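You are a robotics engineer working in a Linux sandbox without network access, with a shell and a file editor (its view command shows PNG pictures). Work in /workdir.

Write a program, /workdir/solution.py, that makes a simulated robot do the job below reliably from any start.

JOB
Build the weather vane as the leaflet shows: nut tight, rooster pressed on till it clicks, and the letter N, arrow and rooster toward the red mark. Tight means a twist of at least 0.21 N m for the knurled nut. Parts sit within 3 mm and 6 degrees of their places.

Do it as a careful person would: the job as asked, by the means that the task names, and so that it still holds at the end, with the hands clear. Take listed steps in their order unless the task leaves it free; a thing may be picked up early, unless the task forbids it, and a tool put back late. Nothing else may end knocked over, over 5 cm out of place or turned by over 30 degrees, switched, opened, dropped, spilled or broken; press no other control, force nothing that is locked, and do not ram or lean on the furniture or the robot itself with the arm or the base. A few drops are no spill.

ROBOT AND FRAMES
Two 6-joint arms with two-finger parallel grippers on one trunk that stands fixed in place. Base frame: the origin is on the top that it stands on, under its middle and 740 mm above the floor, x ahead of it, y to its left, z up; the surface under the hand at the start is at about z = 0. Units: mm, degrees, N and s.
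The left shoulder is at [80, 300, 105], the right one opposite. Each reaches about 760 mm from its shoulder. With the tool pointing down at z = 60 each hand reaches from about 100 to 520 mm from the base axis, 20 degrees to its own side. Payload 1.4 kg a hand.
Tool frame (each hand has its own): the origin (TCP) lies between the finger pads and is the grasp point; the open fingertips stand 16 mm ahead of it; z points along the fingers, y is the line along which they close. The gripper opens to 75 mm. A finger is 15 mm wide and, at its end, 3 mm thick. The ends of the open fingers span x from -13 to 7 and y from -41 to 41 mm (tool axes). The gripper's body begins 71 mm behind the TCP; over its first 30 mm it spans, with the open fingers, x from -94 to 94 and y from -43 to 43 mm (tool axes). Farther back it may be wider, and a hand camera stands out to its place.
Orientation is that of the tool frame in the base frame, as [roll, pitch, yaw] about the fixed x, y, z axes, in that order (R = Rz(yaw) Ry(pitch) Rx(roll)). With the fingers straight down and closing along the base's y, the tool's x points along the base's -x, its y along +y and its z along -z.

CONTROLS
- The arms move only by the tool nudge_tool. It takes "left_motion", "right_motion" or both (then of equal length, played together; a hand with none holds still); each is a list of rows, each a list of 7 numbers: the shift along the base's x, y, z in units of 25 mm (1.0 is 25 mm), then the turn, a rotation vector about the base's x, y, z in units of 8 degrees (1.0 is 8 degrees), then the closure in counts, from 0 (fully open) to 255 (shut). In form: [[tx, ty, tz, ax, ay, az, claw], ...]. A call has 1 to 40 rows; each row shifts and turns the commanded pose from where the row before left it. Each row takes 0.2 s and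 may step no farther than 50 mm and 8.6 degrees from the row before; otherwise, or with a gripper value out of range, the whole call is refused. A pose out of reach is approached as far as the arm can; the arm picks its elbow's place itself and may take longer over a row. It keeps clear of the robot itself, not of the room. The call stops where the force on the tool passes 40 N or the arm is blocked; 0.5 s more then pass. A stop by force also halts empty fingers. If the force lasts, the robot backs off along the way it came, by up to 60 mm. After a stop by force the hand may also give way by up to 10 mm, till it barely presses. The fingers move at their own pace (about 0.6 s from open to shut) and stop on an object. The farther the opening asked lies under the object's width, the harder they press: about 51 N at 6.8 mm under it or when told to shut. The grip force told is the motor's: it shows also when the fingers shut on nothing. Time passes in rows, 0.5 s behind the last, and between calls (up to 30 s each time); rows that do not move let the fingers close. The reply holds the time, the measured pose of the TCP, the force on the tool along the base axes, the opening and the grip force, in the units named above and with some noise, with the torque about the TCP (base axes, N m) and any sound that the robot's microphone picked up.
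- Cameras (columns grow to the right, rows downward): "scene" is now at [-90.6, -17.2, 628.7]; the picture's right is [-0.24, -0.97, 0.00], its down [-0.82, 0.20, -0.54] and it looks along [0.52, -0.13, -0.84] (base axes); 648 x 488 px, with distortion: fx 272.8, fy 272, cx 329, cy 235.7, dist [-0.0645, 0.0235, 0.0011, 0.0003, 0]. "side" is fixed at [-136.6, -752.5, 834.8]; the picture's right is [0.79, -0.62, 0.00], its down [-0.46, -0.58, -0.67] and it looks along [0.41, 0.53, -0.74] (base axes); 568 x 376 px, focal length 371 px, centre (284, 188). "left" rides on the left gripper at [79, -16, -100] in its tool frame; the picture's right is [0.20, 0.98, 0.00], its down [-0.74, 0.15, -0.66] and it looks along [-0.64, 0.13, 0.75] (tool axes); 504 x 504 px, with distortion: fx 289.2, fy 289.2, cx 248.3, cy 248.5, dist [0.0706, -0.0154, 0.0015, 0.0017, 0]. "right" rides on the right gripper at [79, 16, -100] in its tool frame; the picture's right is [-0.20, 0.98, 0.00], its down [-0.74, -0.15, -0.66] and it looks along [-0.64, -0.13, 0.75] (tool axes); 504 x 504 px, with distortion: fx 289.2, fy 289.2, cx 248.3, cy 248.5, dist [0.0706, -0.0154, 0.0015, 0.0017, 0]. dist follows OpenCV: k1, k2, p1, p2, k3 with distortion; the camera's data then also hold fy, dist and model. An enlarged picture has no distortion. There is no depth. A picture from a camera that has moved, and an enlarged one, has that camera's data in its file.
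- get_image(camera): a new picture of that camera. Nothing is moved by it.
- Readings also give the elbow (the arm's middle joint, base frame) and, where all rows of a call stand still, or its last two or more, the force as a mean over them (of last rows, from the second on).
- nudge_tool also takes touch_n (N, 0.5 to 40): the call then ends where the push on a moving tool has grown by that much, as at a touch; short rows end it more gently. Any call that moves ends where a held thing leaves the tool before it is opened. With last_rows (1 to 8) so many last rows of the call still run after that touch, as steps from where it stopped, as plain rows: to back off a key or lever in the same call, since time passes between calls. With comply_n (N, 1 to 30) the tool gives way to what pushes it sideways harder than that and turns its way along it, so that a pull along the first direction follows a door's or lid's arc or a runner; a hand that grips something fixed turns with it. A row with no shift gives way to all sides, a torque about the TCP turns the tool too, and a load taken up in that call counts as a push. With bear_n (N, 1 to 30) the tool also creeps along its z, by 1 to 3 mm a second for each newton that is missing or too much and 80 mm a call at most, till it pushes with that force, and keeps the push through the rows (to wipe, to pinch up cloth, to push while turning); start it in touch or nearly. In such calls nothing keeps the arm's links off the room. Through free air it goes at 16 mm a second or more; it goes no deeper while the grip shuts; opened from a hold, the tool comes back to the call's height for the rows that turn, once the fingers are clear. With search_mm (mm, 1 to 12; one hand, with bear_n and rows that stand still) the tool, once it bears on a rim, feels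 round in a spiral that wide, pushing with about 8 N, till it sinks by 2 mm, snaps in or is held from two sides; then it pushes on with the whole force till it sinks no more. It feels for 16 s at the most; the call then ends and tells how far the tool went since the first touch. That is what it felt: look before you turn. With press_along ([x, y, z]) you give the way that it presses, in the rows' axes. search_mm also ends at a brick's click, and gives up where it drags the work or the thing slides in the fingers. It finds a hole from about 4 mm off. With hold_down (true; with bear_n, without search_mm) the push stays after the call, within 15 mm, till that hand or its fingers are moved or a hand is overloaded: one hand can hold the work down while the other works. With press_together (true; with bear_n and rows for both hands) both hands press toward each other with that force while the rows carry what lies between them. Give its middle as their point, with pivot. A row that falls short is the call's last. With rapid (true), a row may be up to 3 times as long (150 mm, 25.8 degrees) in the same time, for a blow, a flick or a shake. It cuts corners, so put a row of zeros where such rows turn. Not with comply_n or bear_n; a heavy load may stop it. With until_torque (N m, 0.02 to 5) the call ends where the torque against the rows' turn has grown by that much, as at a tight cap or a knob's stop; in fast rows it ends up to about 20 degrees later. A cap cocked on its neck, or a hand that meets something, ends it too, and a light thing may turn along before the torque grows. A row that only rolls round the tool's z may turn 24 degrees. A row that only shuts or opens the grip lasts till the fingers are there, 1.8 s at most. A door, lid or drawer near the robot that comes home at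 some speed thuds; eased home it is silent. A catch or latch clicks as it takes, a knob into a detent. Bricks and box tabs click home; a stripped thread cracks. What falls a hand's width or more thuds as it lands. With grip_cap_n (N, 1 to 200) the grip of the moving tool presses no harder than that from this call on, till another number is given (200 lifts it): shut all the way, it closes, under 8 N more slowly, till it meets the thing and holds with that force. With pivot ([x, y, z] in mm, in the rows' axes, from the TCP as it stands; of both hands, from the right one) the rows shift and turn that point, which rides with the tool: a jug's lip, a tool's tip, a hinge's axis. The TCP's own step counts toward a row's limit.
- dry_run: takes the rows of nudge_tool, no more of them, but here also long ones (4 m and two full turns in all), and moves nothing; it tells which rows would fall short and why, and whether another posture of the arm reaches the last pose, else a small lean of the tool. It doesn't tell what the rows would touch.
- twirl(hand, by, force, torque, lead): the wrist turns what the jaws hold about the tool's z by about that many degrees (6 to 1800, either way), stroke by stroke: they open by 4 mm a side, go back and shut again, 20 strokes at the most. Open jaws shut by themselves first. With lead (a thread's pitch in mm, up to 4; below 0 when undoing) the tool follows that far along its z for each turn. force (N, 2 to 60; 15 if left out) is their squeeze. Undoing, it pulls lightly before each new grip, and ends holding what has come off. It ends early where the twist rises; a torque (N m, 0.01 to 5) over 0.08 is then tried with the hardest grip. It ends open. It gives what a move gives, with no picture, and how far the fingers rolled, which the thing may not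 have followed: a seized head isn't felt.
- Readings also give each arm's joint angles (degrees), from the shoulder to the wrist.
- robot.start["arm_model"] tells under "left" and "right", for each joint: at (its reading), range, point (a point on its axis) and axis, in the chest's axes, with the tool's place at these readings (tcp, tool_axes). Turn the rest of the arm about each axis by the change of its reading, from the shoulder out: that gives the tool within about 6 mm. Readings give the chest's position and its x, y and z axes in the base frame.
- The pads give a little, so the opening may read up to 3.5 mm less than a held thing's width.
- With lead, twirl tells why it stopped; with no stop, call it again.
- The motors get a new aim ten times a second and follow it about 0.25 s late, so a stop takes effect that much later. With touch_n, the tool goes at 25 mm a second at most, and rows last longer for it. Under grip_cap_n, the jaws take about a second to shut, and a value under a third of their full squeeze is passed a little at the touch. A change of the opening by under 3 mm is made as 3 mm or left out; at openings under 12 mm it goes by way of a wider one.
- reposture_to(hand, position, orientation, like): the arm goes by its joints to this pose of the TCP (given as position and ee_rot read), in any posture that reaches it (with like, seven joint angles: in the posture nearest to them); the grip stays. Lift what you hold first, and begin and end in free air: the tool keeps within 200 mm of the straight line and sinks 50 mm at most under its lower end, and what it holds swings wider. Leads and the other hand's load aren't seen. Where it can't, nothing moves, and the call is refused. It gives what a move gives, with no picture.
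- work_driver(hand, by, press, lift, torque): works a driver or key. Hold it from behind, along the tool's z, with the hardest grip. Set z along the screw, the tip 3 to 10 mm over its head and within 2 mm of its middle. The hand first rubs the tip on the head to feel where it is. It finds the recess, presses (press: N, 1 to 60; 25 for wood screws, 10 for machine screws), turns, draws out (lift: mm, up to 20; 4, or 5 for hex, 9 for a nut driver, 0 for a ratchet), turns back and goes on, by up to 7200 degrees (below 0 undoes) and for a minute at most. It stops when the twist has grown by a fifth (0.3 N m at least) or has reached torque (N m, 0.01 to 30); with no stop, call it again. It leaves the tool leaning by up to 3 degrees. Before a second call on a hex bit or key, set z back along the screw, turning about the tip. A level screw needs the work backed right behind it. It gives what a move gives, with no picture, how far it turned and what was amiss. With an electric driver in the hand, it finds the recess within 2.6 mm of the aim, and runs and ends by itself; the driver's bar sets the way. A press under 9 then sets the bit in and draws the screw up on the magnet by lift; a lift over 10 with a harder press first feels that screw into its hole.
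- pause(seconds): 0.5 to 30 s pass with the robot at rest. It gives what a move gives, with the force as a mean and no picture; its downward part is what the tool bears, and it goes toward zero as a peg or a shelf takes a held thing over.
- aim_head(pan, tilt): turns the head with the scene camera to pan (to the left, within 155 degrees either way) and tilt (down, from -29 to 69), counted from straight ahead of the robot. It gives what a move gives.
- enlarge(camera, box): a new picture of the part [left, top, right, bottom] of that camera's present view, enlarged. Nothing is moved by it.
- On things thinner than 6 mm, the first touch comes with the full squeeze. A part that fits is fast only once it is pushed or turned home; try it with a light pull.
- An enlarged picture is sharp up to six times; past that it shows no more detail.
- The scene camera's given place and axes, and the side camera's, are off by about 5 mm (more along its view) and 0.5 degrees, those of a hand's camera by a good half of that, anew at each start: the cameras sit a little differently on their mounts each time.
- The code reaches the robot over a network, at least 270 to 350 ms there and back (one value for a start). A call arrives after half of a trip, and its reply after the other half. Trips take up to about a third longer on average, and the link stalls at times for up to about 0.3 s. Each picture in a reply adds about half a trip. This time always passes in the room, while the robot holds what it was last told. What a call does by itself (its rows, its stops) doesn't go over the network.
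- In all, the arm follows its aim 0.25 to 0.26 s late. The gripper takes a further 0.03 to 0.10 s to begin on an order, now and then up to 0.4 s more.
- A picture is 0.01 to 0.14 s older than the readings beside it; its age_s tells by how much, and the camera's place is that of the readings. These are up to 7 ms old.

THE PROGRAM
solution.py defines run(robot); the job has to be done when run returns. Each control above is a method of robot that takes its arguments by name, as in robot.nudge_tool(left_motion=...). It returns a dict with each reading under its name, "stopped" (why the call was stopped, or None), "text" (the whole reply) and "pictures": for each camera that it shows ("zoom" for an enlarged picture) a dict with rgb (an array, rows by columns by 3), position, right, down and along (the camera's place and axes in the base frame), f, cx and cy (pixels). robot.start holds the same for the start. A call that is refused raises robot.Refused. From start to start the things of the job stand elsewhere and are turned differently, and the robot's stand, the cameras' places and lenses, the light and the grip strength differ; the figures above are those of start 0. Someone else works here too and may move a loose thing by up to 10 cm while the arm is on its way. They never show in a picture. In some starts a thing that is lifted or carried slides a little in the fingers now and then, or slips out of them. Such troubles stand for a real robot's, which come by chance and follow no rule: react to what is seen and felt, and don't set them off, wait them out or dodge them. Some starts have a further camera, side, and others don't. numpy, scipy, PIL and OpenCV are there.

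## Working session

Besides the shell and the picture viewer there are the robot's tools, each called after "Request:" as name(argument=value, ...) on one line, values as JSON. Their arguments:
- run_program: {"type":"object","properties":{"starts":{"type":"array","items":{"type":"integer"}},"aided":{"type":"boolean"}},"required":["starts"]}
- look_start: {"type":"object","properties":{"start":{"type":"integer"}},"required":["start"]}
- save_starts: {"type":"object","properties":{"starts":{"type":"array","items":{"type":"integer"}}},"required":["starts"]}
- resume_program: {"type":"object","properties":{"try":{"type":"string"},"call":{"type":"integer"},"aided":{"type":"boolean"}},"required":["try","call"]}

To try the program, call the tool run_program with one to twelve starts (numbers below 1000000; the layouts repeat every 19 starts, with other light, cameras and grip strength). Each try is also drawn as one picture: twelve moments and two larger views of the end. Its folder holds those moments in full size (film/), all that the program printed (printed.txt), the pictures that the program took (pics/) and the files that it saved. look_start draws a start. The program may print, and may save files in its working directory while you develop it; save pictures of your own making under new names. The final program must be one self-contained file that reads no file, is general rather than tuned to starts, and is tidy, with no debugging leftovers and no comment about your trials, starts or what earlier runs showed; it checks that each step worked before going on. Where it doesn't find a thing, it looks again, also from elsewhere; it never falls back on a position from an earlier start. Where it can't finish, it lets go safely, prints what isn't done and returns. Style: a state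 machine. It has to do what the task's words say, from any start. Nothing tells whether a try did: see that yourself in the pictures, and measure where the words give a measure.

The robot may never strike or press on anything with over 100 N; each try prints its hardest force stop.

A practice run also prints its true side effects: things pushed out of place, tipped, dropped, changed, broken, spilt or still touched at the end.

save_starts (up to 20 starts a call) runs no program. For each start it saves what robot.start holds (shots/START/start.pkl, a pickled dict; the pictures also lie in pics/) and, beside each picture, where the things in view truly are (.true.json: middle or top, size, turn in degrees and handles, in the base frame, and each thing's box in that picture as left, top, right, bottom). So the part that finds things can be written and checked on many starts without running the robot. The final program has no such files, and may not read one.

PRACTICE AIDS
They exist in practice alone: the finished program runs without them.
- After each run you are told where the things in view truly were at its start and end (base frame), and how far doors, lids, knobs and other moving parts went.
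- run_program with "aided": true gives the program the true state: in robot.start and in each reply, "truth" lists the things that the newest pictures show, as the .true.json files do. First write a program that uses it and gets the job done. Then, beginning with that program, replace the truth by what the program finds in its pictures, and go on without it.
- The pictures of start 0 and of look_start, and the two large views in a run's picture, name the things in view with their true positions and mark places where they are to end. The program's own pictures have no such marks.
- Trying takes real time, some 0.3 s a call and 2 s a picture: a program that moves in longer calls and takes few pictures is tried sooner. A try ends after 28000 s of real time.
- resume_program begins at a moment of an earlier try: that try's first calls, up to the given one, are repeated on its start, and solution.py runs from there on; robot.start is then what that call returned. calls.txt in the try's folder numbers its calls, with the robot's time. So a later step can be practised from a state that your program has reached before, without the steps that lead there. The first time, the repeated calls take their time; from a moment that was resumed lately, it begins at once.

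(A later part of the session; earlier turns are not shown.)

```bash
cd /workdir && cat src/s30_vision.py src/s32_detect.py
```

```text
# ---------------------------------------------------------------- matching shapes to pictures

class View:
    """One picture, free of distortion, with the camera's pose as the robot gives it."""

    def __init__(self, picture):
        self.given = pose(np.array([picture[axis] for axis in ("right", "down", "along")]).T, picture["position"])
        left, _, right = np.linalg.svd(self.given[:3, :3])
        self.given[:3, :3] = left @ right
        self.focal = np.array([picture["f"], picture.get("fy", picture["f"])])
        self.centre = np.array([picture["cx"], picture["cy"]]) - 0.5
        self.rgb = np.ascontiguousarray(picture["rgb"])
        self.size = np.array(self.rgb.shape[1::-1])
        self.valid = np.ones(self.rgb.shape[:2], np.uint8)
        if "dist" in picture:
            matrix = np.r_[np.c_[np.diag(self.focal), self.centre], [(0, 0, 1)]]
            maps = cv2.initUndistortRectifyMap(matrix, np.array(picture["dist"], float), None, matrix,
                                               tuple(self.size), cv2.CV_32FC1)
            self.rgb = cv2.remap(self.rgb, *maps, cv2.INTER_CUBIC, borderMode=cv2.BORDER_REPLICATE)
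            self.valid = cv2.erode(cv2.remap(self.valid, *maps, cv2.INTER_NEAREST), np.ones((7, 7), np.uint8))
        self._slopes = {}

    def slopes(self, blur):
        """Gradients along columns and rows of the three colours, on a scale that favours dark tones."""
        if blur not in self._slopes:
            tone = cv2.GaussianBlur(np.log(self.rgb.astype(np.float32) + 40), (0, 0), blur)
            self._slopes[blur] = [cv2.Sobel(tone, -1, *axis, ksize=3, scale=blur / 8) for axis in ((1, 0), (0, 1))]
        return self._slopes[blur]

    def responses(self, stride):
        """For twelve directions, how much each pixel (of every stride) looks like an edge across that direction."""
        if ("responses", stride) not in self._slopes:
            gx, gy = (slope[::stride, ::stride] for slope in self.slopes(1.0 if stride == 1 else 0.75 * stride))
            xx, xy, yy = dot(gx, gx), dot(gx, gy), dot(gy, gy)
            maps = []
            for c, s in rz(np.arange(12) * 15)[:, :2, 0].astype(np.float32):
                across = np.maximum(c * c * xx + 2 * c * s * xy + s * s * yy, 0)
                response = np.maximum(np.sqrt(across) - 1.5 * np.sqrt(np.maximum(xx + yy - across, 0)), 0)
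                maps.append(response / (response + 0.06))
            self._slopes["responses", stride] = maps
        return self._slopes["responses", stride]

    def project(self, points):
        """Pixels of points given in the camera's frame."""
        return points[..., :2] / points[..., 2:] * self.focal + self.centre

    def ray(self, pixels):
        return np.concatenate([(pixels - self.centre) / self.focal, np.ones(np.shape(pixels)[:-1] + (1,))], -1)

    def shows(self, pixels, border=3):
        inside = ((pixels > border) & (pixels < self.size - 1 - border)).all(-1)
        x, y = np.moveaxis(np.where(inside[..., None], pixels, 0).astype(int), -1, 0)
        return inside & (self.valid[y, x] > 0)


def sample(image, pixels):
    pixels = pixels.astype(np.float32)
    return cv2.remap(image, pixels[..., 0], pixels[..., 1], cv2.INTER_LINEAR)


class Edges:
    """The edges of one shape that a view should show; poses and faces are given in the camera's frame."""

    def __init__(self, view, shape, where, faces, most=500):
        self.view = view
        points, normals, colours, outer = shape.outline_from(inverse(where)[:3, 3])
        seen = carry(where, points)
        keep = np.flatnonzero(seen[:, 2] > 20)
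        keep = keep[view.shows(view.project(seen[keep]))]
        if len(keep) > 2 * most:
            keep = np.random.default_rng(0).choice(keep, 2 * most, replace=False)
        keep = keep[~hidden(seen[keep], carry(where, shape.faces))][:most if len(keep) == 2 * most else None]
        count = len(keep)
        keep = keep[~hidden(seen[keep], faces)]
        self.unhidden = len(keep) / max(count, 1)
        self.points, self.colours, self.outer = points[keep], colours[keep], outer[keep]
        self.pixels = view.project(seen[keep])
        self.normals = unit((normals[keep] @ where[:3, :3].T)[:, :2] / view.focal)
        self.scale = view.focal[0] / np.median(seen[keep, 2]) if len(keep) else 1.0  # pixels to the mm
        self.dark = self.outer & (self.colours == BLACK)

    def search(self, reach):
        """Finds, along each edge point's normal, where the picture has edges of that direction."""
        blur = 1.0 if reach < 9 else 1.5
        steps = np.arange(-np.ceil(reach) - 1, np.ceil(reach) + 2)
        line = self.pixels[:, None] + self.normals[:, None] * steps[:, None]
        tangent = self.normals[:, None, ::-1] * (1, -1)
        gx, gy = (sum(sample(slope, line + k * tangent) for k in (-1.5, 0, 1.5)) / 3 for slope in self.view.slopes(blur))
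        nx, ny = self.normals.T[:, :, None, None]
        rise = gx * nx + gy * ny
        across, along = norm(rise), norm(gx * ny - gy * nx)
        before, here, after = across[:, :-2], across[:, 1:-1], across[:, 2:]
        peak = (here >= before) & (here > after) & (here > 2 * along[:, 1:-1])
        self.strength = peak * here ** 3 / (here ** 3 + 0.022 ** 3) * (0.5 + here / (here + 0.15))
        self.strength[self.dark[:, None] & (rise[:, 1:-1].sum(-1) < 0)] *= 0.3
        self.offsets = steps[1:-1] + peak * 0.5 * (after - before) / np.maximum(2 * here - before - after, 1e-9)

    def pull(self, where, spread):
        """For the shape at this pose: each point's miss in pixels, its weight, and its slopes for a small motion."""
        seen = carry(where, self.points)
        at = dot(self.view.project(seen) - self.pixels, self.normals)
        misses = self.offsets - at[:, None]
        votes = self.strength * np.exp(-0.5 * (misses / spread) ** 2)
        total = votes.sum(1)
        lateral = self.normals * self.view.focal / seen[:, 2:]
        slope = np.c_[lateral, -dot(lateral, seen[:, :2]) / seen[:, 2]]
        return (dot(votes, misses) / (total + 1e-12), total / (total + 0.3),
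                np.c_[slope, np.cross(seen - where[:3, 3], slope) * DEG])

    def support(self, where):
        """The share of edge points that have an edge of the picture right at them; inner edges count for less."""
        at = dot(self.view.project(carry(where, self.points)) - self.pixels, self.normals)
        close = np.abs(self.offsets - at[:, None]) < max(1.2, 0.4 * self.scale)
        return float(np.average((self.strength * close).max(1) > 0.25, weights=np.where(self.outer, 1, 0.3)))


def best_shift(view, edges, reach):
    """The shift in pixels, up to reach, that lays the edges best on those of the picture, and its score."""
    if len(edges.pixels) < 10:
        return np.zeros(2), 0.0
    stride = int(np.clip(reach / 15, 1, 4))
    span = int(reach / stride) + 1
    bins = np.round(np.arctan2(edges.normals[:, 1], edges.normals[:, 0]) / DEG / 15).astype(int) % 12
    score = np.zeros((2 * span + 1, 2 * span + 1), np.float32)
    for k in np.unique(bins):
        response = np.pad(view.responses(stride)[k], span + 1)
        for x, y in np.round(edges.pixels[bins == k] / stride).astype(int) + 1:
            score += response[y:y + 2 * span + 1, x:x + 2 * span + 1]
    off = np.linspace(-1, 1, 2 * span + 1) ** 2
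    score *= 1 - 0.1 * (off[:, None] + off)
    y, x = np.unravel_index(score.argmax(), score.shape)
    return (np.array([x, y]) - span) * float(stride), float(score.max()) / (len(edges.pixels) + 10)


def model_noise(where):
    """Covariance of the errors that remain when a shape fits a picture, for its pose in the camera's frame."""
    noise = np.diag(np.square([0.12, 0.12, 0.12, 0.15, 0.15, 0.15]))
    noise[:3, :3] += np.outer(where[:3, 3], where[:3, 3]) * 0.004 ** 2
    return noise


class Match:
    """A shape laid on a picture's edges, given its expected pose in the camera's frame and that pose's covariance.

    The result is the pose, the share of edges found, and what the picture tells (information and pull) about it.
    """

    def __init__(self, view, shape, expected, covariance, faces, worth=25):
        self.view, self.shape, self.expected, self.covariance, self.faces = view, shape, expected, covariance, faces
        self.worth, self.prior = worth, np.linalg.inv(covariance)
        self.pose, self.found, self.count = expected, 0.0, 0
        self.information, self.pull = np.zeros((6, 6)), np.zeros(6)
        edges = Edges(view, shape, expected, faces)
        self.unhidden = edges.unhidden
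        if len(edges.points) < 10:
            return
        results = [self.refine(*start) for start in self.starts(edges)]
        most = max(result[3] for result in results)
        best = max(results, key=lambda result: result[0] * min(result[3] / (0.85 * most + 1), 1))
        _, self.pose, self.found, self.count, self.information, self.pull = best

    def distance(self, covariance):
        """By how many standard deviations what was seen differs from the expected pose, were this its covariance."""
        drive = self.pull + self.information @ difference(self.pose, self.expected)
        step = np.linalg.solve(self.information + np.linalg.inv(covariance), drive)
        free = np.linalg.solve(self.information + self.prior, drive)
        return float(np.sqrt(max(drive @ (free - step) + free @ self.prior @ free, 0)))

    def starts(self, edges):
        """Poses to begin from, each with the search distance that it needs."""
        arms = carry(self.expected, edges.points) - self.expected[:3, 3]
        middle = arms.mean(0)
        sight = unit(middle + self.expected[:3, 3])
        across = np.linalg.svd(sight[None])[2][1:]
        motion = np.c_[across, np.cross(middle, across) * DEG]
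        spread = motion @ self.covariance @ motion.T
        gain = self.covariance @ motion.T @ np.linalg.inv(spread + 0.1 * np.eye(2))
        rest = self.covariance - gain @ motion @ self.covariance
        depth = np.sqrt(sight @ rest[:3, :3] @ sight)
        size = np.percentile(norm(arms - middle), 90)
        values, axes = np.linalg.eigh(rest[3:, 3:])
        sway = 0 if self.shape.round and abs(axes[:, 2] @ self.expected[:3, 2]) > 0.9 else np.sqrt(values[2]) * DEG * size
        reach = 3 * np.sqrt(np.linalg.eigvalsh(spread)[1])
        zoom = depth * size / norm(self.expected[:3, 3])
        if max(reach, 3 * sway) < 2.5:
            return [(self.expected, 2.5)]
        count = int(min(2.5 * sway / max(2, size / 25), 12))
        trials = []
        for share in np.linspace(-2.5, 2.5, 2 * count + 1) if count else [0]:
            guess = moved(self.expected, rest[:, 3:] @ axes[:, 2] / np.sqrt(values[2]) * share)
            pixels, score = best_shift(self.view, Edges(self.view, self.shape, guess, self.faces, 200),
                                       min(max(reach, 2) * edges.scale, 200))
            pixel = self.view.project(middle + self.expected[:3, 3])
            step = (self.view.ray(pixel + pixels) - self.view.ray(pixel)) * (middle + self.expected[:3, 3])[2]
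            trials.append((score * (1 - 0.01 * share ** 2), moved(guess, gain @ across @ step)))
        trials.sort(key=lambda trial: -trial[0])
        reach = float(np.clip(2 + 2 * zoom + min(sway, 1.5), 2.5, 8))
        return [(where, reach) for _, where in trials[:2] + [(0, self.expected)]]

    def refine(self, where, reach):
        found, total, drive = 0.0, np.zeros((6, 6)), np.zeros(6)
        for reach in (reach, (reach + 1) / 2, 1.2):
            edges = Edges(self.view, self.shape, where, self.faces)
            if len(edges.points) < 10:
                return -1.0, where, 0.0, 0, total, drive
            pixels = float(np.clip(reach * edges.scale, 3, 40))
            edges.search(pixels)
            for share in (0.6, 0.45, 0.45, 0.3, 0.3, 0.2, 0.2):
                miss, weight, slope = edges.pull(where, max(pixels * share, 0.8))
                weight = weight * min(1, self.worth / (weight.sum() + 1e-9)) / np.hypot(0.4, 0.12 * edges.scale) ** 2
                total, drive = slope.T @ (slope * weight[:, None]), slope.T @ (weight * miss)
                # Blur and glare make a thing look stouter or slimmer all round, which says nothing about its distance.
                link, stout = slope.T @ (weight * edges.outer), weight @ edges.outer + np.hypot(0.4, 0.1 * edges.scale) ** -2
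                total, drive = total - np.outer(link, link) / stout, drive - link * ((weight * miss) @ edges.outer) / stout
                step = np.linalg.solve(total + self.prior, drive + self.prior @ difference(self.expected, where))
                where, drive = moved(where, step), drive - total @ step
            found = edges.support(where)
        off = difference(where, self.expected)
        return found - 0.003 * off @ self.prior @ off, where, found, len(edges.points), total, drive


# ---------------------------------------------------------------- searching a picture by colours

def probes(colour, weight, points, frame=np.eye(4)):
    """Points of a thing that should show a colour or, with a negative weight, should not."""
    points = carry(frame, np.reshape(points, (-1, 3)))
    return np.c_[points, np.full(len(points), colour), np.full(len(points), weight / len(points))]


def circle(radius, z, count=8, start=0):
    return rz(start + np.arange(count) * 360 / count)[..., 0] * radius + z * UP


def grid(*axes):
    return np.stack(np.meshgrid(*axes, indexing="ij"), -1).reshape(-1, len(axes)).astype(float)


class Pattern:
    """How a thing on the table is known by its colours: one point that must match, the turns to try, more points."""

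    def __init__(self, colour, point, turns, spacing, *more):
        self.colour, self.point, self.turns, self.spacing, self.probes = colour, np.array(point), turns, spacing, np.vstack(more)


def round_pattern(colour, radius, z, clear):
    return Pattern(colour, (0, 0, z), [0], 2, probes(colour, 2, circle(0.65 * radius, z)),
                   probes(colour, -1, circle(clear, z, 12)), probes(TABLE, 0.7, circle(clear + 5, z, 12)))


PATTERNS = {
    "base": Pattern(BLACK, (0, 0, 35), range(0, 360, 5), 4, probes(BLACK, 1, circle(27, 19)),
                    probes(RED, 1, [(47, 12, 14), (47, -12, 14), (68, 0, 14)]),
                    probes(WOOD, 2, grid((-76, -55, -25, 0, 25, 55, 76), (-58, 58), 14)),
                    probes(WOOD, -1, np.vstack([grid((-70, 0, 70), (-80, 80), 7), grid((-98, 98), (-50, 0, 50), 7)]))),
    "holder": Pattern(WOOD, (0, 0, 10), range(0, 360, 4), 6, probes(WOOD, 2, grid((-115, -60, 0, 60, 115), (-68, 0, 68), 10)),
                      probes(WOOD, -2, np.vstack([grid((-140, 140), (-50, 0, 50), 5), grid((-90, -30, 30, 90), -90, 5)]))),
    "can": Pattern(GREEN, (0, 0, 100), range(0, 360, 10), 15, probes(GREEN, 2, grid((-85, 0, 85), 0, (10, 70, 140))),
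                   probes(GREEN, 1, grid((-40, 0, 40), (-60, 60), 10)), probes(TABLE, 2, grid((-110, -60, 0, 60, 110), -105, 0)),
                   probes(GREEN, 1, [(-150, 0, 85), (-190, 0, 120), (-230, 0, 165), (20, 0, 285), (130, 0, 150)]),
                   probes(GREEN, -1, [(150, 0, 10), (-150, 0, 10), (-110, 0, 240)])),
    "leaflet": Pattern(WOOD, carry(SHEET, (-150, 212, 0)), range(-180, 0, 2), 5,
                       probes(WOOD, 3, [(-182, 218, 0), (-140, 215, 0), (82, 225, 0), (111, 258, 0), (31, 172, 0), (2, 141, 0),
                                        (102, 58, 0), (142, 58, 0), (102, 32, 0), (142, 32, 0), (-39, 20, 0)], SHEET),
                       probes(WOOD, -3, np.vstack([grid((-100, 30, 70, 180), 45, 0), grid((-195, -110, -40, 45, 125), 240, 0)]), SHEET)),
    "stand": Pattern(WOOD, (0, 0, 10), range(0, 180, 15), 4, probes(WOOD, 2, grid((-27, 0, 27), (-22, 22), 10)),
                     probes(WOOD, -2, circle(56, 5)), probes(COPPER, -1, circle(15, 10)), probes(TABLE, 1, circle(60, 0))),
    "cross": Pattern(BLACK, (0, 0, 12), range(0, 90, 3), 3, probes(BLACK, 2, circle(85, 9, 4)),
                     probes(BLACK, 1, [circle(r, 4, 4) for r in (30, 50, 65)]),
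                     probes(BLACK, -2, [circle(r, 4, 4, 45) for r in (45, 85)])),
    "arrow": Pattern(BLACK, (0, 0, 24), range(0, 360, 3), 3, probes(BLACK, 2, grid((-95, -75, -45, 40, 65, 98, 110), 0, 24)),
                     probes(BLACK, 1, grid((-108, -85, 0), 0, (11, 38))), probes(BLACK, -0.5, grid((75, 125), 0, (8, 41))),
                     probes(BLACK, -2, grid((-100, -45, 45, 70, 125), (-30, 30), 24))),
    "large ball": round_pattern(COPPER, 30, 25, 42), "small ball": round_pattern(COPPER, 20, 16, 27),
    "sleeve": round_pattern(BLACK, 14, 12, 30), "nut": round_pattern(BRASS, 15, 7, 26)}
LOOKS = {"rooster": probes(COPPER, 1, [(-10, 0, 42), (5, 0, 36), (22, 0, 59), (-25, 0, 62)]),
         **{name: probes(BRASS, 0.5, grid(0, 0, (10, 29))) for name in LETTER_OUTLINES}}


def uncovered(view, eye, faces):
    """Which pixels show none of these faces."""
    free = view.valid.copy()
    corners = carry(inverse(eye), faces)
    for triangle in view.project(corners[corners[..., 2].min(1) > 10]):
        cv2.fillConvexPoly(free, np.clip(triangle, -9999, 9999).astype(np.int32), 0)
    return free


def colour_maps(view, eye, free):
    """For each colour, how much each pixel speaks for (1) or against (-1) it; the table's colour counts as neutral."""
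    def above(value, limit, soft):
        return np.clip((value - limit) / soft, -1, 1)

    spots = carry(inverse(eye), grid(np.arange(50, 600, 10), np.arange(-600, 500, 10), 0))
    spots = view.project(spots[spots[:, 2] > 20])
    x, y = spots[view.shows(spots)].astype(int).T
    table = view.rgb[y, x][free[y, x] > 0]
    table = table if len(table) > 50 else view.rgb.reshape(-1, 3)
    bright = table[table.sum(1, dtype=int) >= np.percentile(table.sum(1, dtype=int), 30)]
    if (bright.max(1) < 250).mean() > 0.05:
        bright = bright[bright.max(1) < 250]
    tone = np.log((cv2.GaussianBlur(view.rgb.astype(np.float32), (0, 0), 0.6) + 8) / (np.median(bright, 0) + 8))
    light, red, yellow = tone.mean(-1), tone[..., 0] - tone[..., 1], tone[..., 1] - tone[..., 2]
    maps = np.zeros((TABLE + 1,) + free.shape, np.float32)
    maps[BLACK] = np.minimum(above(-light, 0.6, 0.25), above(-np.abs(red), -0.2, 0.08))
    maps[COPPER] = np.minimum(above(red, 0.23, 0.08), above(yellow, 0.15, 0.1))
    maps[BRASS] = np.minimum(above(yellow - np.maximum(red, 0), 0.2, 0.08), above(red, -0.2, 0.05))
    maps[WOOD] = np.minimum(above(red + yellow, 0.18, 0.1), above(red, 0.03, 0.05))
    maps[RED] = above(red - yellow, 0.28, 0.1)
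    maps[GREEN] = np.minimum(above(-red, 0.25, 0.1), above(-light, 0.2, 0.2))
    maps[TABLE] = np.minimum(above(light, -0.5, 0.2), above(-np.hypot(red, yellow), -0.2, 0.06))
    maps[STEEL] = np.minimum(above(np.abs(light - cv2.blur(light, (15, 15))), 0.08, 0.04), maps[TABLE])
    return maps


def read(view, eye, maps, points, colours):
    """What the colour maps say at these points."""
    seen = carry(inverse(eye), points)
    pixels = view.project(seen)
    inside = view.shows(pixels, 1) & (seen[..., 2] > 20)
    x, y = np.moveaxis(np.where(inside[..., None], pixels + 0.5, 0).astype(int), -1, 0)
    return maps[colours, y, x] * inside


def shoulder_distance(spots):
    return np.min([norm(spots - shoulder) for shoulder in SHOULDER.values()], 0)


def candidates(view, eye, maps, pattern, reach, more=(), count=3):
    """The best places on the table for a pattern, with more probes if any, as (score, pose); a full match scores 1."""
    spots = grid(range(-100, 950, pattern.spacing), range(-950, 950, pattern.spacing), pattern.point[2])
    spots = spots[(read(view, eye, maps, spots, pattern.colour) > 0.1) & (shoulder_distance(spots) < reach)]
    if not len(spots):
        return []
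    points, colours, weights = np.split(np.vstack([pattern.probes, *more]), (3, 4), 1)
    scores = np.array([read(view, eye, maps, spots[:, None] + (points - pattern.point) @ rz(turn).T, colours[:, 0].astype(int))
                       @ weights[:, 0] for turn in pattern.turns]) / np.abs(weights).sum()
    found = []
    while len(found) < count and scores.max() > 0.25:
        best = np.argwhere(scores > scores.max() - 1e-3)
        turn, spot = best[len(best) // 2]
        rot = rz(pattern.turns[turn])
        found.append((float(scores[turn, spot]), pose(rot, spots[spot] - rot @ pattern.point)))
        scores[:, norm(spots - spots[spot]) < 35] = 0
    return found
```

```bash
cd /workdir && cat src/s35_belief.py src/s40_plan.py
```

```text
# ---------------------------------------------------------------- what is believed about the robot and the things

class Belief:
    """Jointly Gaussian knowledge of named groups of six numbers (mm and degrees)."""

    def __init__(self):
        self.mean, self.covariance, self.places, self.used = np.zeros(0), np.zeros((0, 0)), {}, set()

    def __getitem__(self, name):
        self.used.add(name)
        return self.mean[self.places[name]]

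    def fade(self, name, share, spread):
        """Keeps only a share of what is known about a group; the rest is drawn anew with this spread."""
        if name not in self.places:
            self.places[name] = slice(len(self.mean), len(self.mean) + 6)
            self.mean, self.covariance = np.pad(self.mean, (0, 6)), np.pad(self.covariance, (0, 6))
        place = self.places[name]
        self.mean[place] *= share
        self.covariance[place] *= share
        self.covariance[:, place] *= share
        self.loosen(name, np.multiply(spread, np.sqrt(1 - share ** 2)))

    def loosen(self, name, spread, axes=np.eye(3)):
        """Adds this spread, along and about the given axes, to a group."""
        root = np.kron(np.eye(2), axes) * spread
        self.covariance[self.places[name], self.places[name]] += root @ root.T

    def slopes(self, function):
        """The pose that the function gives, and how it changes with each number."""
        self.used = set()
        value, slopes = function(), np.zeros((6, len(self.mean)))
        for k in [k for name in self.used for k in range(len(self.mean))[self.places[name]]]:
            self.mean[k] += 1e-3
            other = function()
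            self.mean[k] -= 1e-3
            turn = other[:3, :3] @ value[:3, :3].T
            slopes[:, k] = np.r_[other[:3, 3] - value[:3, 3], turn[[2, 0, 1], [1, 2, 0]] / DEG] * 1e3
        return value, slopes

    def expect(self, function):
        value, slopes = self.slopes(function)
        return value, slopes @ self.covariance @ slopes.T

    def redefine(self, name, slopes):
        """The group now stands for the deviation of another quantity, which has these slopes."""
        change = np.eye(len(self.mean))
        change[self.places[name]] = slopes
        self.covariance = change @ self.covariance @ change.T
        self.mean[self.places[name]] = 0

    def learn(self, function, seen, information, pull=np.zeros(6), noise=np.zeros((6, 6))):
        """Takes in that the function's pose was seen at this pose, with this information and remaining pull."""
        before = self.mean.copy()
        for _ in range(4):
            value, slopes = self.slopes(function)
            off = difference(value, seen) + slopes @ (before - self.mean)
            link = self.covariance @ slopes.T
            gain = link @ np.linalg.inv(np.eye(6) + information @ (slopes @ link + noise))
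            step = before + gain @ (pull - information @ off) - self.mean
            self.mean += step
            if np.abs(step).max() < 0.7:
                break
        self.covariance -= gain @ information @ link.T
        self.covariance = (self.covariance + self.covariance.T) / 2


ON_TABLE = np.array([8, 8, 0.2, 0.15, 0.15, 4])


class Thing:
    """A thing whose pose is believed relative to its parent: the table (None), another thing or an arm."""

    def __init__(self, belief, name):
        self.belief, self.name, self.shape = belief, name, SHAPES[name]
        self.forget()

    def put(self, parent, anchor, spread, entry=0):
        """The thing is at the anchor, give or take the spread in its parent's axes, and comes free when lifted by entry."""
        self.parent, self.anchor, self.entry, self.lost = parent, anchor, entry, False
        self.belief.fade(self.name, 0, 0)
        self.belief.loosen(self.name, spread, anchor[:3, :3].T)

    def forget(self):
        self.put(None, shift(z=-2000), ON_TABLE)
        self.lost, self.hint = True, 0

    def suspect(self, where, hint):
        """A lost thing is kept where most speaks for it, so that the arms avoid that place and look at it."""
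        if hint > self.hint:
            self.anchor, self.hint = where, hint

    def known(self):
        return not any(bearer.lost for bearer in self.bearers())

    def relative(self):
        return self.anchor @ twist(self.belief[self.name])

    def pose(self):
        return self.parent.pose() @ self.relative() if self.parent else self.relative()

    def pass_to(self, parent, symmetry=np.eye(4)):
        """Changes the parent, or the choice among frames in which the thing looks the same, and keeps what is known."""
        def relative():
            return (inverse(parent.pose()) @ self.pose() if parent else self.pose()) @ symmetry

        anchor = relative()
        self.belief.redefine(self.name, self.belief.slopes(lambda: inverse(anchor) @ relative())[1])
        self.parent, self.anchor = parent, anchor

    def bearers(self):
        """The things that this one rests on, from below, and then itself."""
        return (self.parent.bearers() if isinstance(self.parent, Thing) else []) + [self]

    def points(self):
        return carry(self.pose(), self.shape.hull())

    def solids(self):
        where = self.pose()
        return [solid.at(where) for solid in self.shape.solids]


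class Arm:
    """An arm's readings, and the errors that lie between them and where its tool and camera truly are."""
    DRIFT = (1.2, 1.2, 1.2, 0.25, 0.25, 0.25)

    def __init__(self, belief, hand, reply):
        self.belief, self.hand, self.claw = belief, hand, 0
        self.load, self.grasp = None, 0  # what the hand holds, and the gap at which it took it
        self.update(reply)
        self.looked, self.aim = self.joints, self.read
        for name, spread in (("joints", (1.5, 1.5, 1.5, 2, 2.5, 2.5)), ("foot", (2, 2, 2, 0.5, 0.5, 0.5)),
                             ("flange", (2.5, 2.5, 4, 0.3, 0.3, 0.3)), ("drift", self.DRIFT)):
            belief.fade((hand, name), 0, spread)

    def update(self, reply):
        roll, pitch, yaw = reply[self.hand + "_ee_rot"]
        self.set_read(pose(rz(yaw) @ ry(pitch) @ rx(roll), reply[self.hand + "_position"]))
        self.gap = reply[self.hand + "_finger_gap"]
        self.force = np.array(reply.get(self.hand + "_mean force") or reply[self.hand + "_contact_force"], float)
        self.torque = np.array(reply[self.hand + "_torque"], float)

    def holding(self):
        return self.gap > max(self.grasp - 6, 2)

    def set_read(self, read):
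        self.read, self.joints = read, backward(self.hand, read)

    def memory(self, joints):
        """How much of the error found at the last look still holds at these joint angles."""
        return np.exp(-(norm(joints - self.looked) / 45) ** 2)

    def refresh(self):
        """Before a look: the error that no model explains has changed with the posture."""
        if norm(self.joints - self.looked) > 0.3:
            self.belief.fade((self.hand, "drift"), 0.98 * self.memory(self.joints), self.DRIFT)
            self.looked = self.joints

    def _ends(self, joints):
        foot = shift(*SHOULDER[self.hand])
        return (foot @ twist(self.belief[self.hand, "foot"]) @ inverse(foot),
                twist(self.belief[self.hand, "flange"] + self.belief[self.hand, "drift"] * self.memory(joints)))

    def pose(self):
        foot, flange = self._ends(self.joints)
        return foot @ forward(self.hand, self.joints + self.belief[self.hand, "joints"]) @ flange

    def joints_for(self, where):
        """The joint readings at which the tool truly has this pose."""
        joints = self.looked
        for _ in range(2):
            foot, flange = self._ends(joints)
            joints = backward(self.hand, inverse(foot) @ where @ inverse(flange)) - self.belief[self.hand, "joints"]
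        return joints

    def room(self, poses):
        """Degrees left to the nearest joint limit, for many poses of the tool."""
        foot, flange = self._ends(self.joints)
        return joint_room(self.hand, backward(self.hand, inverse(foot) @ poses @ inverse(flange)) - self.belief[self.hand, "joints"])

    def reading_for(self, where):
        return forward(self.hand, self.joints_for(where))

    def true_joints(self):
        return backward(self.hand, self.pose())

    def faces(self):
        frames = [pose(rot, at) for at, rot in links(self.hand, self.true_joints())]
        return np.vstack([carry(frame, faces) for frame, faces in zip(frames, (*ARM_FACES, hand_faces(self.hand, self.gap)))])


class Camera:
    """The scene camera, or one that rides on an arm."""

    def __init__(self, belief, name, picture, arm=None):
        self.belief, self.name, self.arm = belief, name, arm
        view = View(picture)
        self.mount = inverse(arm.read) @ view.given if arm else view.given
        self.size, self.distortion = view.size, np.array(picture.get("dist", np.zeros(5)), float)
        self.matrix = np.r_[np.c_[np.diag(view.focal), view.centre], [(0, 0, 1)]]
        belief.fade((name, "mount"), 0, (2.7, 2.7, 5, 0.5, 0.5, 0.5) if arm else (5, 5, 9, 0.5, 0.5, 0.5))

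    def seat(self):
        return self.mount @ twist(self.belief[self.name, "mount"])

    def pose(self):
        return self.arm.pose() @ self.seat() if self.arm else self.seat()

    def pixels(self, points):
        """Where points appear in the full, distorted picture."""
        seen = carry(inverse(self.pose()), points)
        rays = np.c_[np.clip(seen[:, :2] / np.maximum(seen[:, 2:], 1), -1.5, 1.5), np.ones(len(seen))]
        return cv2.projectPoints(rays, np.zeros(3), np.zeros(3), self.matrix, self.distortion)[0][:, 0]

    def box(self, points, margin):
        """The part of the picture that holds these points with a margin (mm) around them."""
        pixels = np.clip(self.pixels(points), 0, self.size)
        low, high = pixels.min(0), pixels.max(0)
        spare = 2 * margin * self.matrix[0, 0] / norm(np.mean(points, 0) - self.pose()[:3, 3])
        size = np.clip(((high - low + spare) / self.size).max(), 1 / 6, 1) * self.size
        corner = np.clip((low + high - size) / 2, 0, self.size - size)
        return [float(value) for value in (*corner, *(corner + size))]


# ---------------------------------------------------------------- clearance and paths

def _rod(a, b, radius, count):
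    return [(*p, radius) for p in np.linspace(a, b, count)]


def _finger_balls():
    """Balls (x, y beyond the pad, z, radius) that fill one finger."""
    balls = []
    for z, near, far, thick in ((13, 5.5, -8, 4), (6, 6.5, -13, 5), (-2, 7.5, -18, 7), (-11, 8, -24, 10), (-22, 9, -32, 14),
                                (-35, 10, -42, 19), (-48, 10, -58, 24), (-60, 10, -94, 24)):
        r = thick / 2
        balls += _rod((near - r, r, z), (far + r, r, z), r, int(np.ceil((near - far) / max(thick * 0.8, 5))))
    return np.array(balls)


FINGER_BALLS = _finger_balls()
BODY_BALLS = np.array([(x, y, -84, 15) for x in np.linspace(-80, -8, 5) for y in np.linspace(-30, 30, 4)]
                      + _rod((-44, 0, -115), (-44, 0, -170), 33, 4) + [(-85, 0, -110, 20)]
                      + _rod((-89, -36, -76), (-89, 36, -76), 7, 7))
ARM_BALLS = (np.array(_rod((0, 0, 60), (0, 0, 264), 44, 6)),
             np.array(_rod((-45, 0, 30), (-60, 0, 245), 40, 7)),
             np.array([(0, 0, -30, 38), (45, 0, -74, 36), (70, 0, -74, 30)]))


@functools.lru_cache
def hand_balls(hand, gap):
    camera = np.array([79, 16 * SIDE[hand], -101])
    fingers = [(FINGER_BALLS + (0, gap / 2, 0, 0)) * (1, side, 1, 1) for side in (1, -1)]
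    return np.vstack(fingers + [BODY_BALLS, _rod((-5, 0, -135), camera, 7, 9), [(*camera, 18)]])


def place_balls(at, rot, balls):
    """Balls given in a frame (or in many frames at once) in the outer frame."""
    centres = balls[:, :3] @ np.swapaxes(rot, -1, -2) + at[..., None, :]
    return np.concatenate([centres, np.broadcast_to(balls[:, 3:], centres.shape[:-1] + (1,))], -1)


def gaps(these, those):
    """The distances between two sets of balls."""
    a, b = these[..., :3], those[..., :3]
    squares = dot(a, a)[..., None] + dot(b, b)[..., None, :] - 2 * a @ np.swapaxes(b, -1, -2)
    return np.sqrt(np.maximum(squares, 0)) - these[..., 3:] - those[..., None, :, 3]


def as_balls(points, radius):
    return np.c_[points, np.full(len(points), radius)]


# the robot's fixed parts, with the distance that it keeps from them by itself
STAND = [post(146, 0, 33), post(80, 0, 600, -10), block(120, 120, 540, 720, -90)] + [
    solid for x, y, _ in SHOULDER.values()
    for solid in (post(134, 0, 155, x + 5, y), block(104, 225, 0, 52, x, y))]


COARSE_HAND = np.array([(-44, 0, -85, 72), (-44, 0, -150, 40), (-15, 0, -25, 58), (70, 0, -104, 32), (25, 0, -120, 22)])


class Space:
    """The room as one arm meets it, with what its hand holds; the other arm may take any of the given postures.

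    The other hand is given a wide berth, unless its fingers' gap is told.
    """

    def __init__(self, hand, gap, solids, postures=(), load=np.zeros((0, 4)), floor=0, other_gap=None):
        self.hand, self.gap, self.load, self.floor, self.solids = hand, gap, load, floor, list(solids) + STAND
        other = HANDS[hand == "right"]
        bodies = [balls + (0, 0, 0, 10) for balls in (*ARM_BALLS, COARSE_HAND)]
        if other_gap is not None:
            bodies[-1] = hand_balls(other, round(other_gap)) + (0, 0, 0, 3)
        self.other = np.vstack([np.zeros((0, 4))] + [
            place_balls(*link, balls) for joints in postures for link, balls in zip(links(other, joints), bodies)])

    def clearance(self, joints, gap=None, tips=1, floor=None):
        """The least distance to anything, for each set of joint angles; that of the fingertips counts tips times."""
        hand = np.vstack([hand_balls(self.hand, self.gap if gap is None else gap), self.load])
        upper, fore, wrist, tool = (place_balls(*link, balls) for link, balls in
                                    zip(links(self.hand, np.atleast_2d(joints)), (*ARM_BALLS, hand)))
        balls = np.concatenate([upper[:, 2:], fore, wrist, tool], 1)
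        centres, radii = balls[..., :3], balls[..., 3]
        least = centres[..., 2] - radii - (self.floor if floor is None else floor)
        low, high = centres.min((0, 1)), centres.max((0, 1))
        for solid in self.solids:
            if solid.near(low, high):
                least = np.minimum(least, solid.distance(centres) - radii)
        least[:, -len(hand):] *= np.where(hand[:, 2] > -15, tips, 1)
        least = least.min(1)
        for mine, theirs in ((balls, self.other[None]), (tool, upper)):
            if theirs.shape[1]:
                least = np.minimum(least, gaps(mine, theirs).min((1, 2)))
        return least

    def way_out(self, tool, then):
        """Where the tool best goes in a straight line to get out of a tight spot and have room in the space that follows."""
        best, most = tool, -np.inf
        for direction in (-tool[:3, 2], unit(UP - tool[:3, 2]), UP, unit(UP + tool[:3, 0]), -tool[:3, 2] * (1, 1, 0)):
            poses = np.array([shift(*direction * mm) @ tool for mm in range(0, 140, 7)])
            way = backward(self.hand, poses)
            clear, room = self.clearance(way, floor=0), joint_room(self.hand, way)
            usable = np.cumprod((clear > min(clear[0] - 1.5, 8)) & (room > min(room[0] - 0.5, 2)))
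            clear = np.where(usable, np.minimum(np.minimum(clear, then.clearance(way)), 26), -np.inf)
            if clear.max() > most + 2:
                best, most = poses[clear.argmax()], clear.max()
            if most == 26:
                break
        return best

    def route(self, start, goal, margin):
        """Joint-space waypoints that keep the margin, except near an end that lies closer; None if there are none."""
        ends = np.minimum(self.clearance([start, goal]) - 1, margin)

        def free(a, b):
            way = np.linspace(a, b, int(np.abs(b - a).max() / 2) + 2)
            need = np.minimum(*(end + 0.5 * np.abs(way - q).max(1) for end, q in zip(ends, (start, goal))))
            need = np.minimum(need, margin)
            return all((self.clearance(way[k::4]) >= need[k::4]).all() for k in (2, 0, 1, 3) if len(way) > k)

        if free(start, goal):
            return [goal]
        random = np.random.default_rng(0)
        vias = start + (goal - start) * random.uniform(0.1, 0.9, (500, 1)) + random.normal(size=(500, 6)) * random.uniform(3, 35, (500, 1))
        vias = vias[joint_room(self.hand, vias) > 2]
        costs = norm(vias - start) + norm(vias - goal) + links(self.hand, vias)[3][0][:, 2] / 4
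        for via in vias[np.argsort(costs)][:250]:
            if self.clearance(via)[0] > margin and free(start, via) and free(via, goal):
                return [via, goal]
        low = np.maximum(LIMITS[self.hand][:, 0] + 3, np.minimum(start, goal) - 50)
        high = np.minimum(LIMITS[self.hand][:, 1] - 3, np.maximum(start, goal) + 50)
        low[2] = max(low[2], 30)
        trees = [[start]], [[goal]]
        for turn in range(1200):
            mine, theirs = trees[turn % 2], trees[1 - turn % 2]
            aim = random.uniform(low, high)
            branch = min(mine, key=lambda way: norm(way[-1] - aim))
            new = branch[-1] + (aim - branch[-1]) * min(1, random.uniform(6, 45) / norm(aim - branch[-1]))
            if not free(branch[-1], new):
                continue
            mine.append(branch + [new])
            meeting = min(theirs, key=lambda way: norm(way[-1] - new))
            if free(new, meeting[-1]):
                way = (mine[-1] + meeting[::-1])[::1 if turn % 2 == 0 else -1]
                short = [0]
                while short[-1] < len(way) - 1:
                    short.append(next(k for k in range(len(way) - 1, short[-1], -1)
                                      if k == short[-1] + 1 or free(way[short[-1]], way[k])))
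                return [way[k] for k in short[1:]]
        return None
```

```bash
cd /workdir && cat src/s50_rig.py src/s58_search.py
```

```text
# ---------------------------------------------------------------- moving and looking

PLAY = {"base": 0, "holder": (0.8, 0.8, 0, 0, 0, 0.4), "mast": (0.25, 0.25, 0.1, 0.6, 0.6, 1),
        "cross": (0.3, 0.3, 0.2, 0.8, 0.8, 1.5), "arrow": (0.3, 0.3, 0.2, 0.8, 0.8, 2)}
LOW_THINGS = 40  # travel stays above whatever may lie unseen on the table


def claw_for(gap):
    return int(np.clip(round(255 * (1 - gap / 75)), 0, 255))


def eased(poses, mm, degrees):
    """Poses along a densely given path, one to a row, beginning and ending slowly."""
    steps = np.array([difference(b, a) for a, b in zip(poses, poses[1:])])
    along = np.r_[0, np.cumsum(np.maximum(norm(steps[:, :3]) / mm, norm(steps[:, 3:]) / degrees) + 1e-9)]
    count = 1
    while (speeds := np.minimum(np.minimum(np.arange(count) + 1, count - np.arange(count)) / 3, 1)).sum() < along[-1]:
        count += 1
    places = np.interp(np.cumsum(speeds) / speeds.sum() * along[-1], along, np.arange(len(poses)))
    return [moved(poses[k], steps[k] * (place - k)) for place, k in zip(places, np.minimum(places.astype(int), len(steps) - 1))]


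class Rig:
    """The robot together with all that is believed about it and about the things around it."""

    def __init__(self, robot):
        self.robot, self.belief, self.clicked = robot, Belief(), False
        self.things = {name: Thing(self.belief, name) for name in SHAPES}
        self.arms = {hand: Arm(self.belief, hand, robot.start) for hand in HANDS}
        self.cameras = {name: Camera(self.belief, name, robot.start["pictures"][name], self.arms.get(name))
                        for name in ("scene", *HANDS)}
        self.fence = Fence()
        for arm in self.arms.values():
            self.fence.admit(SHOULDER[arm.hand])
            self.fence.admit(arm.read[:3, 3])

    def other(self, arm):
        return self.arms[HANDS[arm.hand == "right"]]

    def note(self, reply):
        for arm in self.arms.values():
            arm.update(reply)
        self.clicked |= "snap" in reply["text"]
        return reply

    # Moves. Poses are true poses of the tool unless they are called readings.

    def play(self, arm, readings, **options):
        """Leads the arm's aim through these readings, one to a row; the reply of the last call is returned."""
        steps = [difference(b, a) for a, b in zip([arm.aim] + readings, readings)]
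        rows = [[float(value) for value in (*step[:3] / 25, *step[3:] / 8, arm.claw)] for step in steps]
        for first in range(0, len(rows), 40):
            reply = self.note(self.robot.nudge_tool(**{arm.hand + "_motion": rows[first:first + 40]}, **options))
            arm.aim = arm.read if reply["stopped"] else readings[:first + 40][-1]
            if arm.load and not arm.holding():
                raise Trouble(f"the {arm.load.name} slipped out of the fingers")
            if reply["stopped"] and options:
                break
            if reply["stopped"]:
                raise Trouble(f"the {arm.hand} arm {reply['stopped']}")
        return reply

    def push(self, arm, *poses, mm=15, degrees=5, **options):
        """Moves the aim straight from pose to pose, whether or not the soft arm can follow."""
        return self.play(arm, eased([arm.aim] + [arm.reading_for(where) for where in poses], mm, degrees), **options)

    def glide(self, arm, *poses, **options):
        """Moves a tool that is in free air straight from pose to pose, making up for what it trails its aim."""
        arm.aim = arm.read
        return self.push(arm, *poses, **options)

    def relax(self, arm):
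        """Takes back what the aim has been pushed beyond the tool."""
        self.play(arm, eased([arm.aim, arm.read], 8, 3))

    def settle(self, arm, where, mm=1.0, tries=4):
        """Corrects for sag and friction until the tool rests at the pose."""
        wound = np.zeros(6)
        for _ in range(tries):
            off = difference(arm.reading_for(where), arm.read)
            if norm(off[:3]) < mm and norm(off[3:]) < 0.7 * mm:
                break
            self.glide(arm, where)
            wound += difference(arm.aim, arm.read)
            if norm(wound[:3]) > 10:
                arm.aim = moved(arm.read, wound)
                raise Trouble(f"something is in the way of the {arm.hand} hand")

    def solids(self, *without):
        return [solid for thing in self.things.values() if thing not in without for solid in thing.solids()] + [self.fence]

    def space(self, arm, gap=None, postures=()):
        """The room for this arm's travel, with what it holds; the other arm is going to take the postures."""
        load = as_balls(carry(arm.load.relative(), arm.load.shape.hull(10)), 3) if arm.load else np.zeros((0, 4))
        return Space(arm.hand, round(arm.gap if gap is None else gap), self.solids(arm.load),
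                     [self.other(arm).true_joints(), *postures], load, LOW_THINGS)

    def travel(self, arm, where, gap=None, stop_short=False):
        """Takes the tool clear of everything to a pose, or only to the start of the last, straight stretch.

        The fingers take the new gap only after the hand has backed out into the open.
        """
        space, speed = self.space(arm, gap), (30, 6) if arm.load else (42, 8)
        out, before = self.space(arm).way_out(arm.pose(), space), space.way_out(where, space)
        ends = backward(arm.hand, np.array([out, before]))
        way = space.route(*ends, 22) or space.route(*ends, 12)
        if way is None:
            raise Trouble(f"there is no clear way for the {arm.hand} arm")
        if norm(difference(out, arm.pose())) > 3:
            self.glide(arm, out, mm=20)
        corners, readings = [arm.joints] + [arm.joints_for(forward(arm.hand, joints)) for joints in way], []
        for a, b in zip(corners, corners[1:]):
            readings += eased([forward(arm.hand, joints) for joints in np.linspace(a, b, int(np.abs(b - a).max() / 3) + 2)], *speed)
        if not stop_short:
            readings += eased([readings[-1], arm.reading_for(where)], 20, 5)
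        arm.aim, arm.claw = arm.read, arm.claw if gap is None else claw_for(gap)
        self.play(arm, readings)

    def grip(self, arm, gap, **options):
        arm.claw = claw_for(gap)
        return self.play(arm, [arm.aim], **options)

    # Looks.

    def picture(self, camera, points=None, margin=10):
        """A new picture, enlarged around the points if there are any."""
        if points is None:
            view = View(self.robot.get_image(camera=camera.name)["pictures"][camera.name])
        else:
            view = View(self.robot.enlarge(camera=camera.name, box=camera.box(points, margin))["pictures"]["zoom"])
        if camera.arm:
            camera.arm.set_read(view.given @ inverse(camera.mount))
        else:
            camera.mount = view.given
        for arm in self.arms.values():
            if arm is camera.arm or arm.load:
                arm.refresh()
        return view

    def faces(self, without=None):
        """All that can hide a thing from a camera."""
        return np.vstack([arm.faces() for arm in self.arms.values() if arm is not without]
                         + [carry(thing.pose(), thing.shape.faces) for thing in self.things.values()
                            if thing is not without and thing.known() and thing.name not in ("can", "leaflet")])

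    def in_view(self, camera, thing):
        """Whether a good part of a thing should show in a camera's picture."""
        eye, pixels = inverse(camera.pose()), camera.pixels(thing.points())
        inside = ((pixels > 10) & (pixels < camera.size - 10)).all(1)
        return (inside & ~hidden(carry(eye, thing.points()), carry(eye, self.faces(thing)))).mean() > 0.4

    def match(self, camera, view, thing, doubt=0):
        """Lays a thing on a picture, allowing that it has moved by the doubt (mm and degrees, in its parent's axes)."""
        expected, covariance = self.belief.expect(lambda: inverse(camera.pose()) @ thing.pose())
        covariance += model_noise(expected)
        eye = inverse(camera.pose())
        root = np.kron(np.eye(2), (eye @ thing.parent.pose() if thing.parent else eye)[:3, :3]) * doubt
        match = Match(view, thing.shape, expected, covariance + root @ root.T, carry(eye, self.faces(thing)))
        match.surprise = match.distance(covariance)
        return match

    def observe(self, camera, view, thing, doubt=None, least=0.55):
        """Learns a thing's pose from a picture, where it is expected or else within the doubt; tells whether it was seen."""
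        match, moved_by = self.match(camera, view, thing), None
        if doubt is not None and match.count and (match.found < 0.8 or match.surprise > 4):
            wider = self.match(camera, view, thing, doubt)
            gain = wider.found * min(wider.count / match.count / 0.85, 1) - match.found
            if gain > (-0.01 if match.surprise > 4 else max(0.08, 16 / match.count)):
                match, moved_by = wider, doubt
        if match.found < least or match.count < 25:
            return False
        if moved_by is not None:
            self.belief.loosen(thing.name, moved_by, thing.anchor[:3, :3].T)
        elif match.surprise > 3.5:
            self.belief.loosen((camera.name, "drift" if camera.arm else "mount"), Arm.DRIFT)
            self.unsettle(thing)
        self.belief.learn(lambda: inverse(camera.pose()) @ thing.pose(), match.pose, match.information, match.pull,
                          model_noise(match.pose))
        return True

    def unsettle(self, thing):
        """A thing has been touched: it, and all that bears it, may have shifted within its play."""
        for bearer in thing.bearers():
            self.belief.loosen(bearer.name, PLAY.get(bearer.name, (0.3, 0.3, 0.2, 0.7, 0.7, 1)))

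    def calibrate_camera(self, arm):
        """Finds how a hand's camera sits on its mount from the fingers in its picture."""
        camera, fingers = self.cameras[arm.hand], finger_shape(arm.gap)
        view = self.picture(camera, carry(arm.pose(), fingers.hull()), 12)
        match = Match(view, fingers, *self.belief.expect(lambda: inverse(camera.seat())), np.zeros((0, 3, 3)))
        if match.found > 0.5:
            self.belief.learn(lambda: inverse(camera.seat()), match.pose, match.information, match.pull,
                              np.diag(np.square([0.2, 0.6, 0.8, 0.5, 0.5, 0.3])))
        return match.found > 0.5


# ---------------------------------------------------------------- looking at things and finding them

IN_SLOT = (0.6, 0.6, 0.5, 1.5, 1.5, 2)
TIPPY = {"arrow": np.array([0, 0, 1, 3, 3, 0])}  # on the table it may rest on its hub alone or sink onto its head
REACH = 680  # from a shoulder
OBSTACLES = ("can", "leaflet", "stand")
FOLDED, RAISED = (-25, 92, 70, 0, 0), (20, 45, 70, 0, 0)


def park(rig, arm, swing=40, posture=FOLDED):
    """Takes the arm up high at its own side."""
    options = np.array([(-SIDE[arm.hand] * (swing + more), *posture) for more in (0, 15, -15, 30, -30)], float)
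    joints = options[np.argmax(np.minimum(rig.space(arm).clearance(options), 38))]
    if np.abs(arm.true_joints() - joints).max() > 8:
        rig.travel(arm, forward(arm.hand, joints), None if arm.load else 75)


def look(rig, camera, doubts, around=None, margin=8, least=0.55):
    """One enlarged picture of some things, each with its doubt; returns those that were seen."""
    view = rig.picture(camera, np.vstack([thing.points() for thing in doubts]) if around is None else around, margin)
    return [thing for thing, doubt in doubts.items() if rig.observe(camera, view, thing, doubt, least)]


def facing(camera, point, yaw, tilt, distance):
    """The tool pose at which the hand's camera has a point in good view."""
    where = tool_pose((0, 0, 0), yaw, tilt)
    return shift(*point - carry(where @ camera.seat(), unit((0, -0.3, 1)) * distance)) @ where


def bearing_of(vector):
    return np.arctan2(vector[1], vector[0]) / DEG


def go_to_see(rig, arm, points, options, costs, postures=()):
    """Takes a free hand's camera to the cheapest of the options (yaw, tilt, distance) that shows the points, if any does."""
    camera = rig.cameras[arm.hand]
    poses = np.array([facing(camera, points.mean(0), *option) for option in options])
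    joints = backward(arm.hand, poses)
    space, faces = rig.space(arm, 75, postures), rig.faces(arm)
    best, least = None, np.inf
    for k in np.argsort(costs, kind="stable"):
        if costs[k] < least and joint_room(arm.hand, joints[k]) > 7 and space.clearance(joints[k])[0] > 30:
            eye = inverse(poses[k] @ camera.seat())
            cost = costs[k] + 4 * hidden(carry(eye, points), carry(eye, faces), 25).mean()
            if cost < least:
                best, least = poses[k], cost
    if best is not None:
        rig.travel(arm, best, 75)
        return camera


def views_of(rig, arm, points, *wishes):
    """Takes a hand's camera to views near the wished ones (yaw from straight out, tilt, distance), one after the other."""
    changes = grid((0, -20, 20, -45, 45), (0, -12, 12, -25, 25, 40), (0, 50, 110, 180))
    for wish in wishes:
        options = changes + wish + (bearing_of(points.mean(0) - SHOULDER[arm.hand]), 0, 0)
        if camera := go_to_see(rig, arm, points, options, norm(changes / (20, 12, 50))):
            yield camera


def close_views(rig, points, *wishes):
    """Views of the points by the hand that is better placed for it."""
    arm = min(rig.arms.values(), key=lambda arm: abs(norm(points.mean(0) - SHOULDER[arm.hand]) - 330))
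    park(rig, rig.other(arm))
    yield from views_of(rig, arm, points, *wishes)


def all_views(rig, things):
    """Cameras on the table: the head's, with the arms at several places so that nothing stays behind them, and the hands'."""
    for aside in (None, (40, FOLDED), (15, RAISED), (85, FOLDED)):
        for arm in rig.arms.values() if aside else ():
            park(rig, arm, *aside)
        for pan in (-15, -60, 35):
            rig.note(rig.robot.aim_head(pan=pan, tilt=58))
            yield rig.cameras["scene"]
        for thing in things if aside else ():
            if thing.lost and thing.hint:
                thing.hint = 0
                yield from close_views(rig, thing.points(), (0, 10, 330))
    for shoulder, bearing, reach in itertools.product(SHOULDER.values(), (-80, -40, 0, 40, 80), (420, 220)):
        yield from close_views(rig, shoulder * (1, 1, 0) + rz(bearing)[:, 0] * reach + circle(60, 20), (0, 15, 330))


def scan(rig, camera, things):
    """Searches one wide picture for things that stand on the table; each find is checked in an enlarged picture."""
    view, eye = rig.picture(camera), camera.pose()
    maps = colour_maps(view, eye, uncovered(view, eye, rig.faces()))
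    for thing in things:
        obstacle = thing.name in OBSTACLES
        more = [np.c_[carry(other.anchor, LOOKS[name][:, :3]), LOOKS[name][:, 3:]]
                for name, other in rig.things.items() if other.parent is thing and name in LOOKS]
        free = maps * uncovered(view, eye, rig.faces())
        for score, where in candidates(view, eye, free, PATTERNS[thing.name], np.inf if obstacle else REACH, more):
            if score > (0.7 if obstacle else 0.55):
                before = thing.anchor
                thing.put(None, where, ON_TABLE + TIPPY.get(thing.name, 0))
                if obstacle or look(rig, camera, {thing: None}, margin=25, least=0.42 if more and score > 0.75 else 0.5):
                    rig.belief.loosen(thing.name, (3, 3, 0.3, 0.1, 0.1, 0.7))
                    break
                thing.anchor, thing.lost = before, True
            if not obstacle:
                thing.suspect(where, score)
        if not thing.lost and not obstacle:
            rig.fence.admit(thing.pose()[:3, 3])


def search(rig, things, first=()):
    """Looks for lost things, with the first cameras and then from ever more places; obstacles may well be absent."""
    for count, camera in enumerate(itertools.chain(first, all_views(rig, things))):
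        scan(rig, camera, [thing for thing in things if thing.lost])
        missing = [thing.name for thing in things if thing.lost and (thing.name not in OBSTACLES or count < 5)]
        if not missing:
            return
    raise Trouble("nowhere to be seen: " + ", ".join(missing))


def redness(view, eye, faces, base):
    """How red a picture is where the mark of a base with this pose would be, beside its white letter."""
    points = carry(eye @ base, grid((44, 46), (-14, -12, 12, 14), 14).tolist() + [(x, 0, 14) for x in (70, 72, 74)])
    points = points[view.shows(view.project(points)) & ~hidden(points, faces)]
    if len(points) < 3:
        return np.nan
    red, green, blue = np.log(sample(view.rgb, view.project(points)[None])[0] + 8.0).T
    return np.median(red - 2 * green + blue)


def calibrate(rig):
    """Learns the arms' errors by looking at the base from several sides, and makes sure on which side its red mark is."""
    base, north = rig.things["base"], 0
    for arm in rig.arms.values():
        mounted, seen = False, 0
        park(rig, rig.other(arm))
        for camera in views_of(rig, arm, carry(base.pose(), circle(40, 20)),
                               (0, 15, 260), (-55, 15, 230), (0, 45, 220), (55, 15, 230), (0, -10, 230)):
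            mounted = mounted or rig.calibrate_camera(arm)
            view = rig.picture(camera, base.points(), 15 if seen else 50)
            if rig.observe(camera, view, base, least=0.5):
                seen += 1
                eye = inverse(camera.pose())
                here, there = (redness(view, eye, carry(eye, rig.faces()), base.pose() @ spin(turn)) for turn in (0, 180))
                north += np.nan_to_num(here - there)
        if seen < 2:
            raise Trouble(f"the {arm.hand} hand's camera did not find the base")
    if north < 0:
        base.pass_to(None, spin(180))
```

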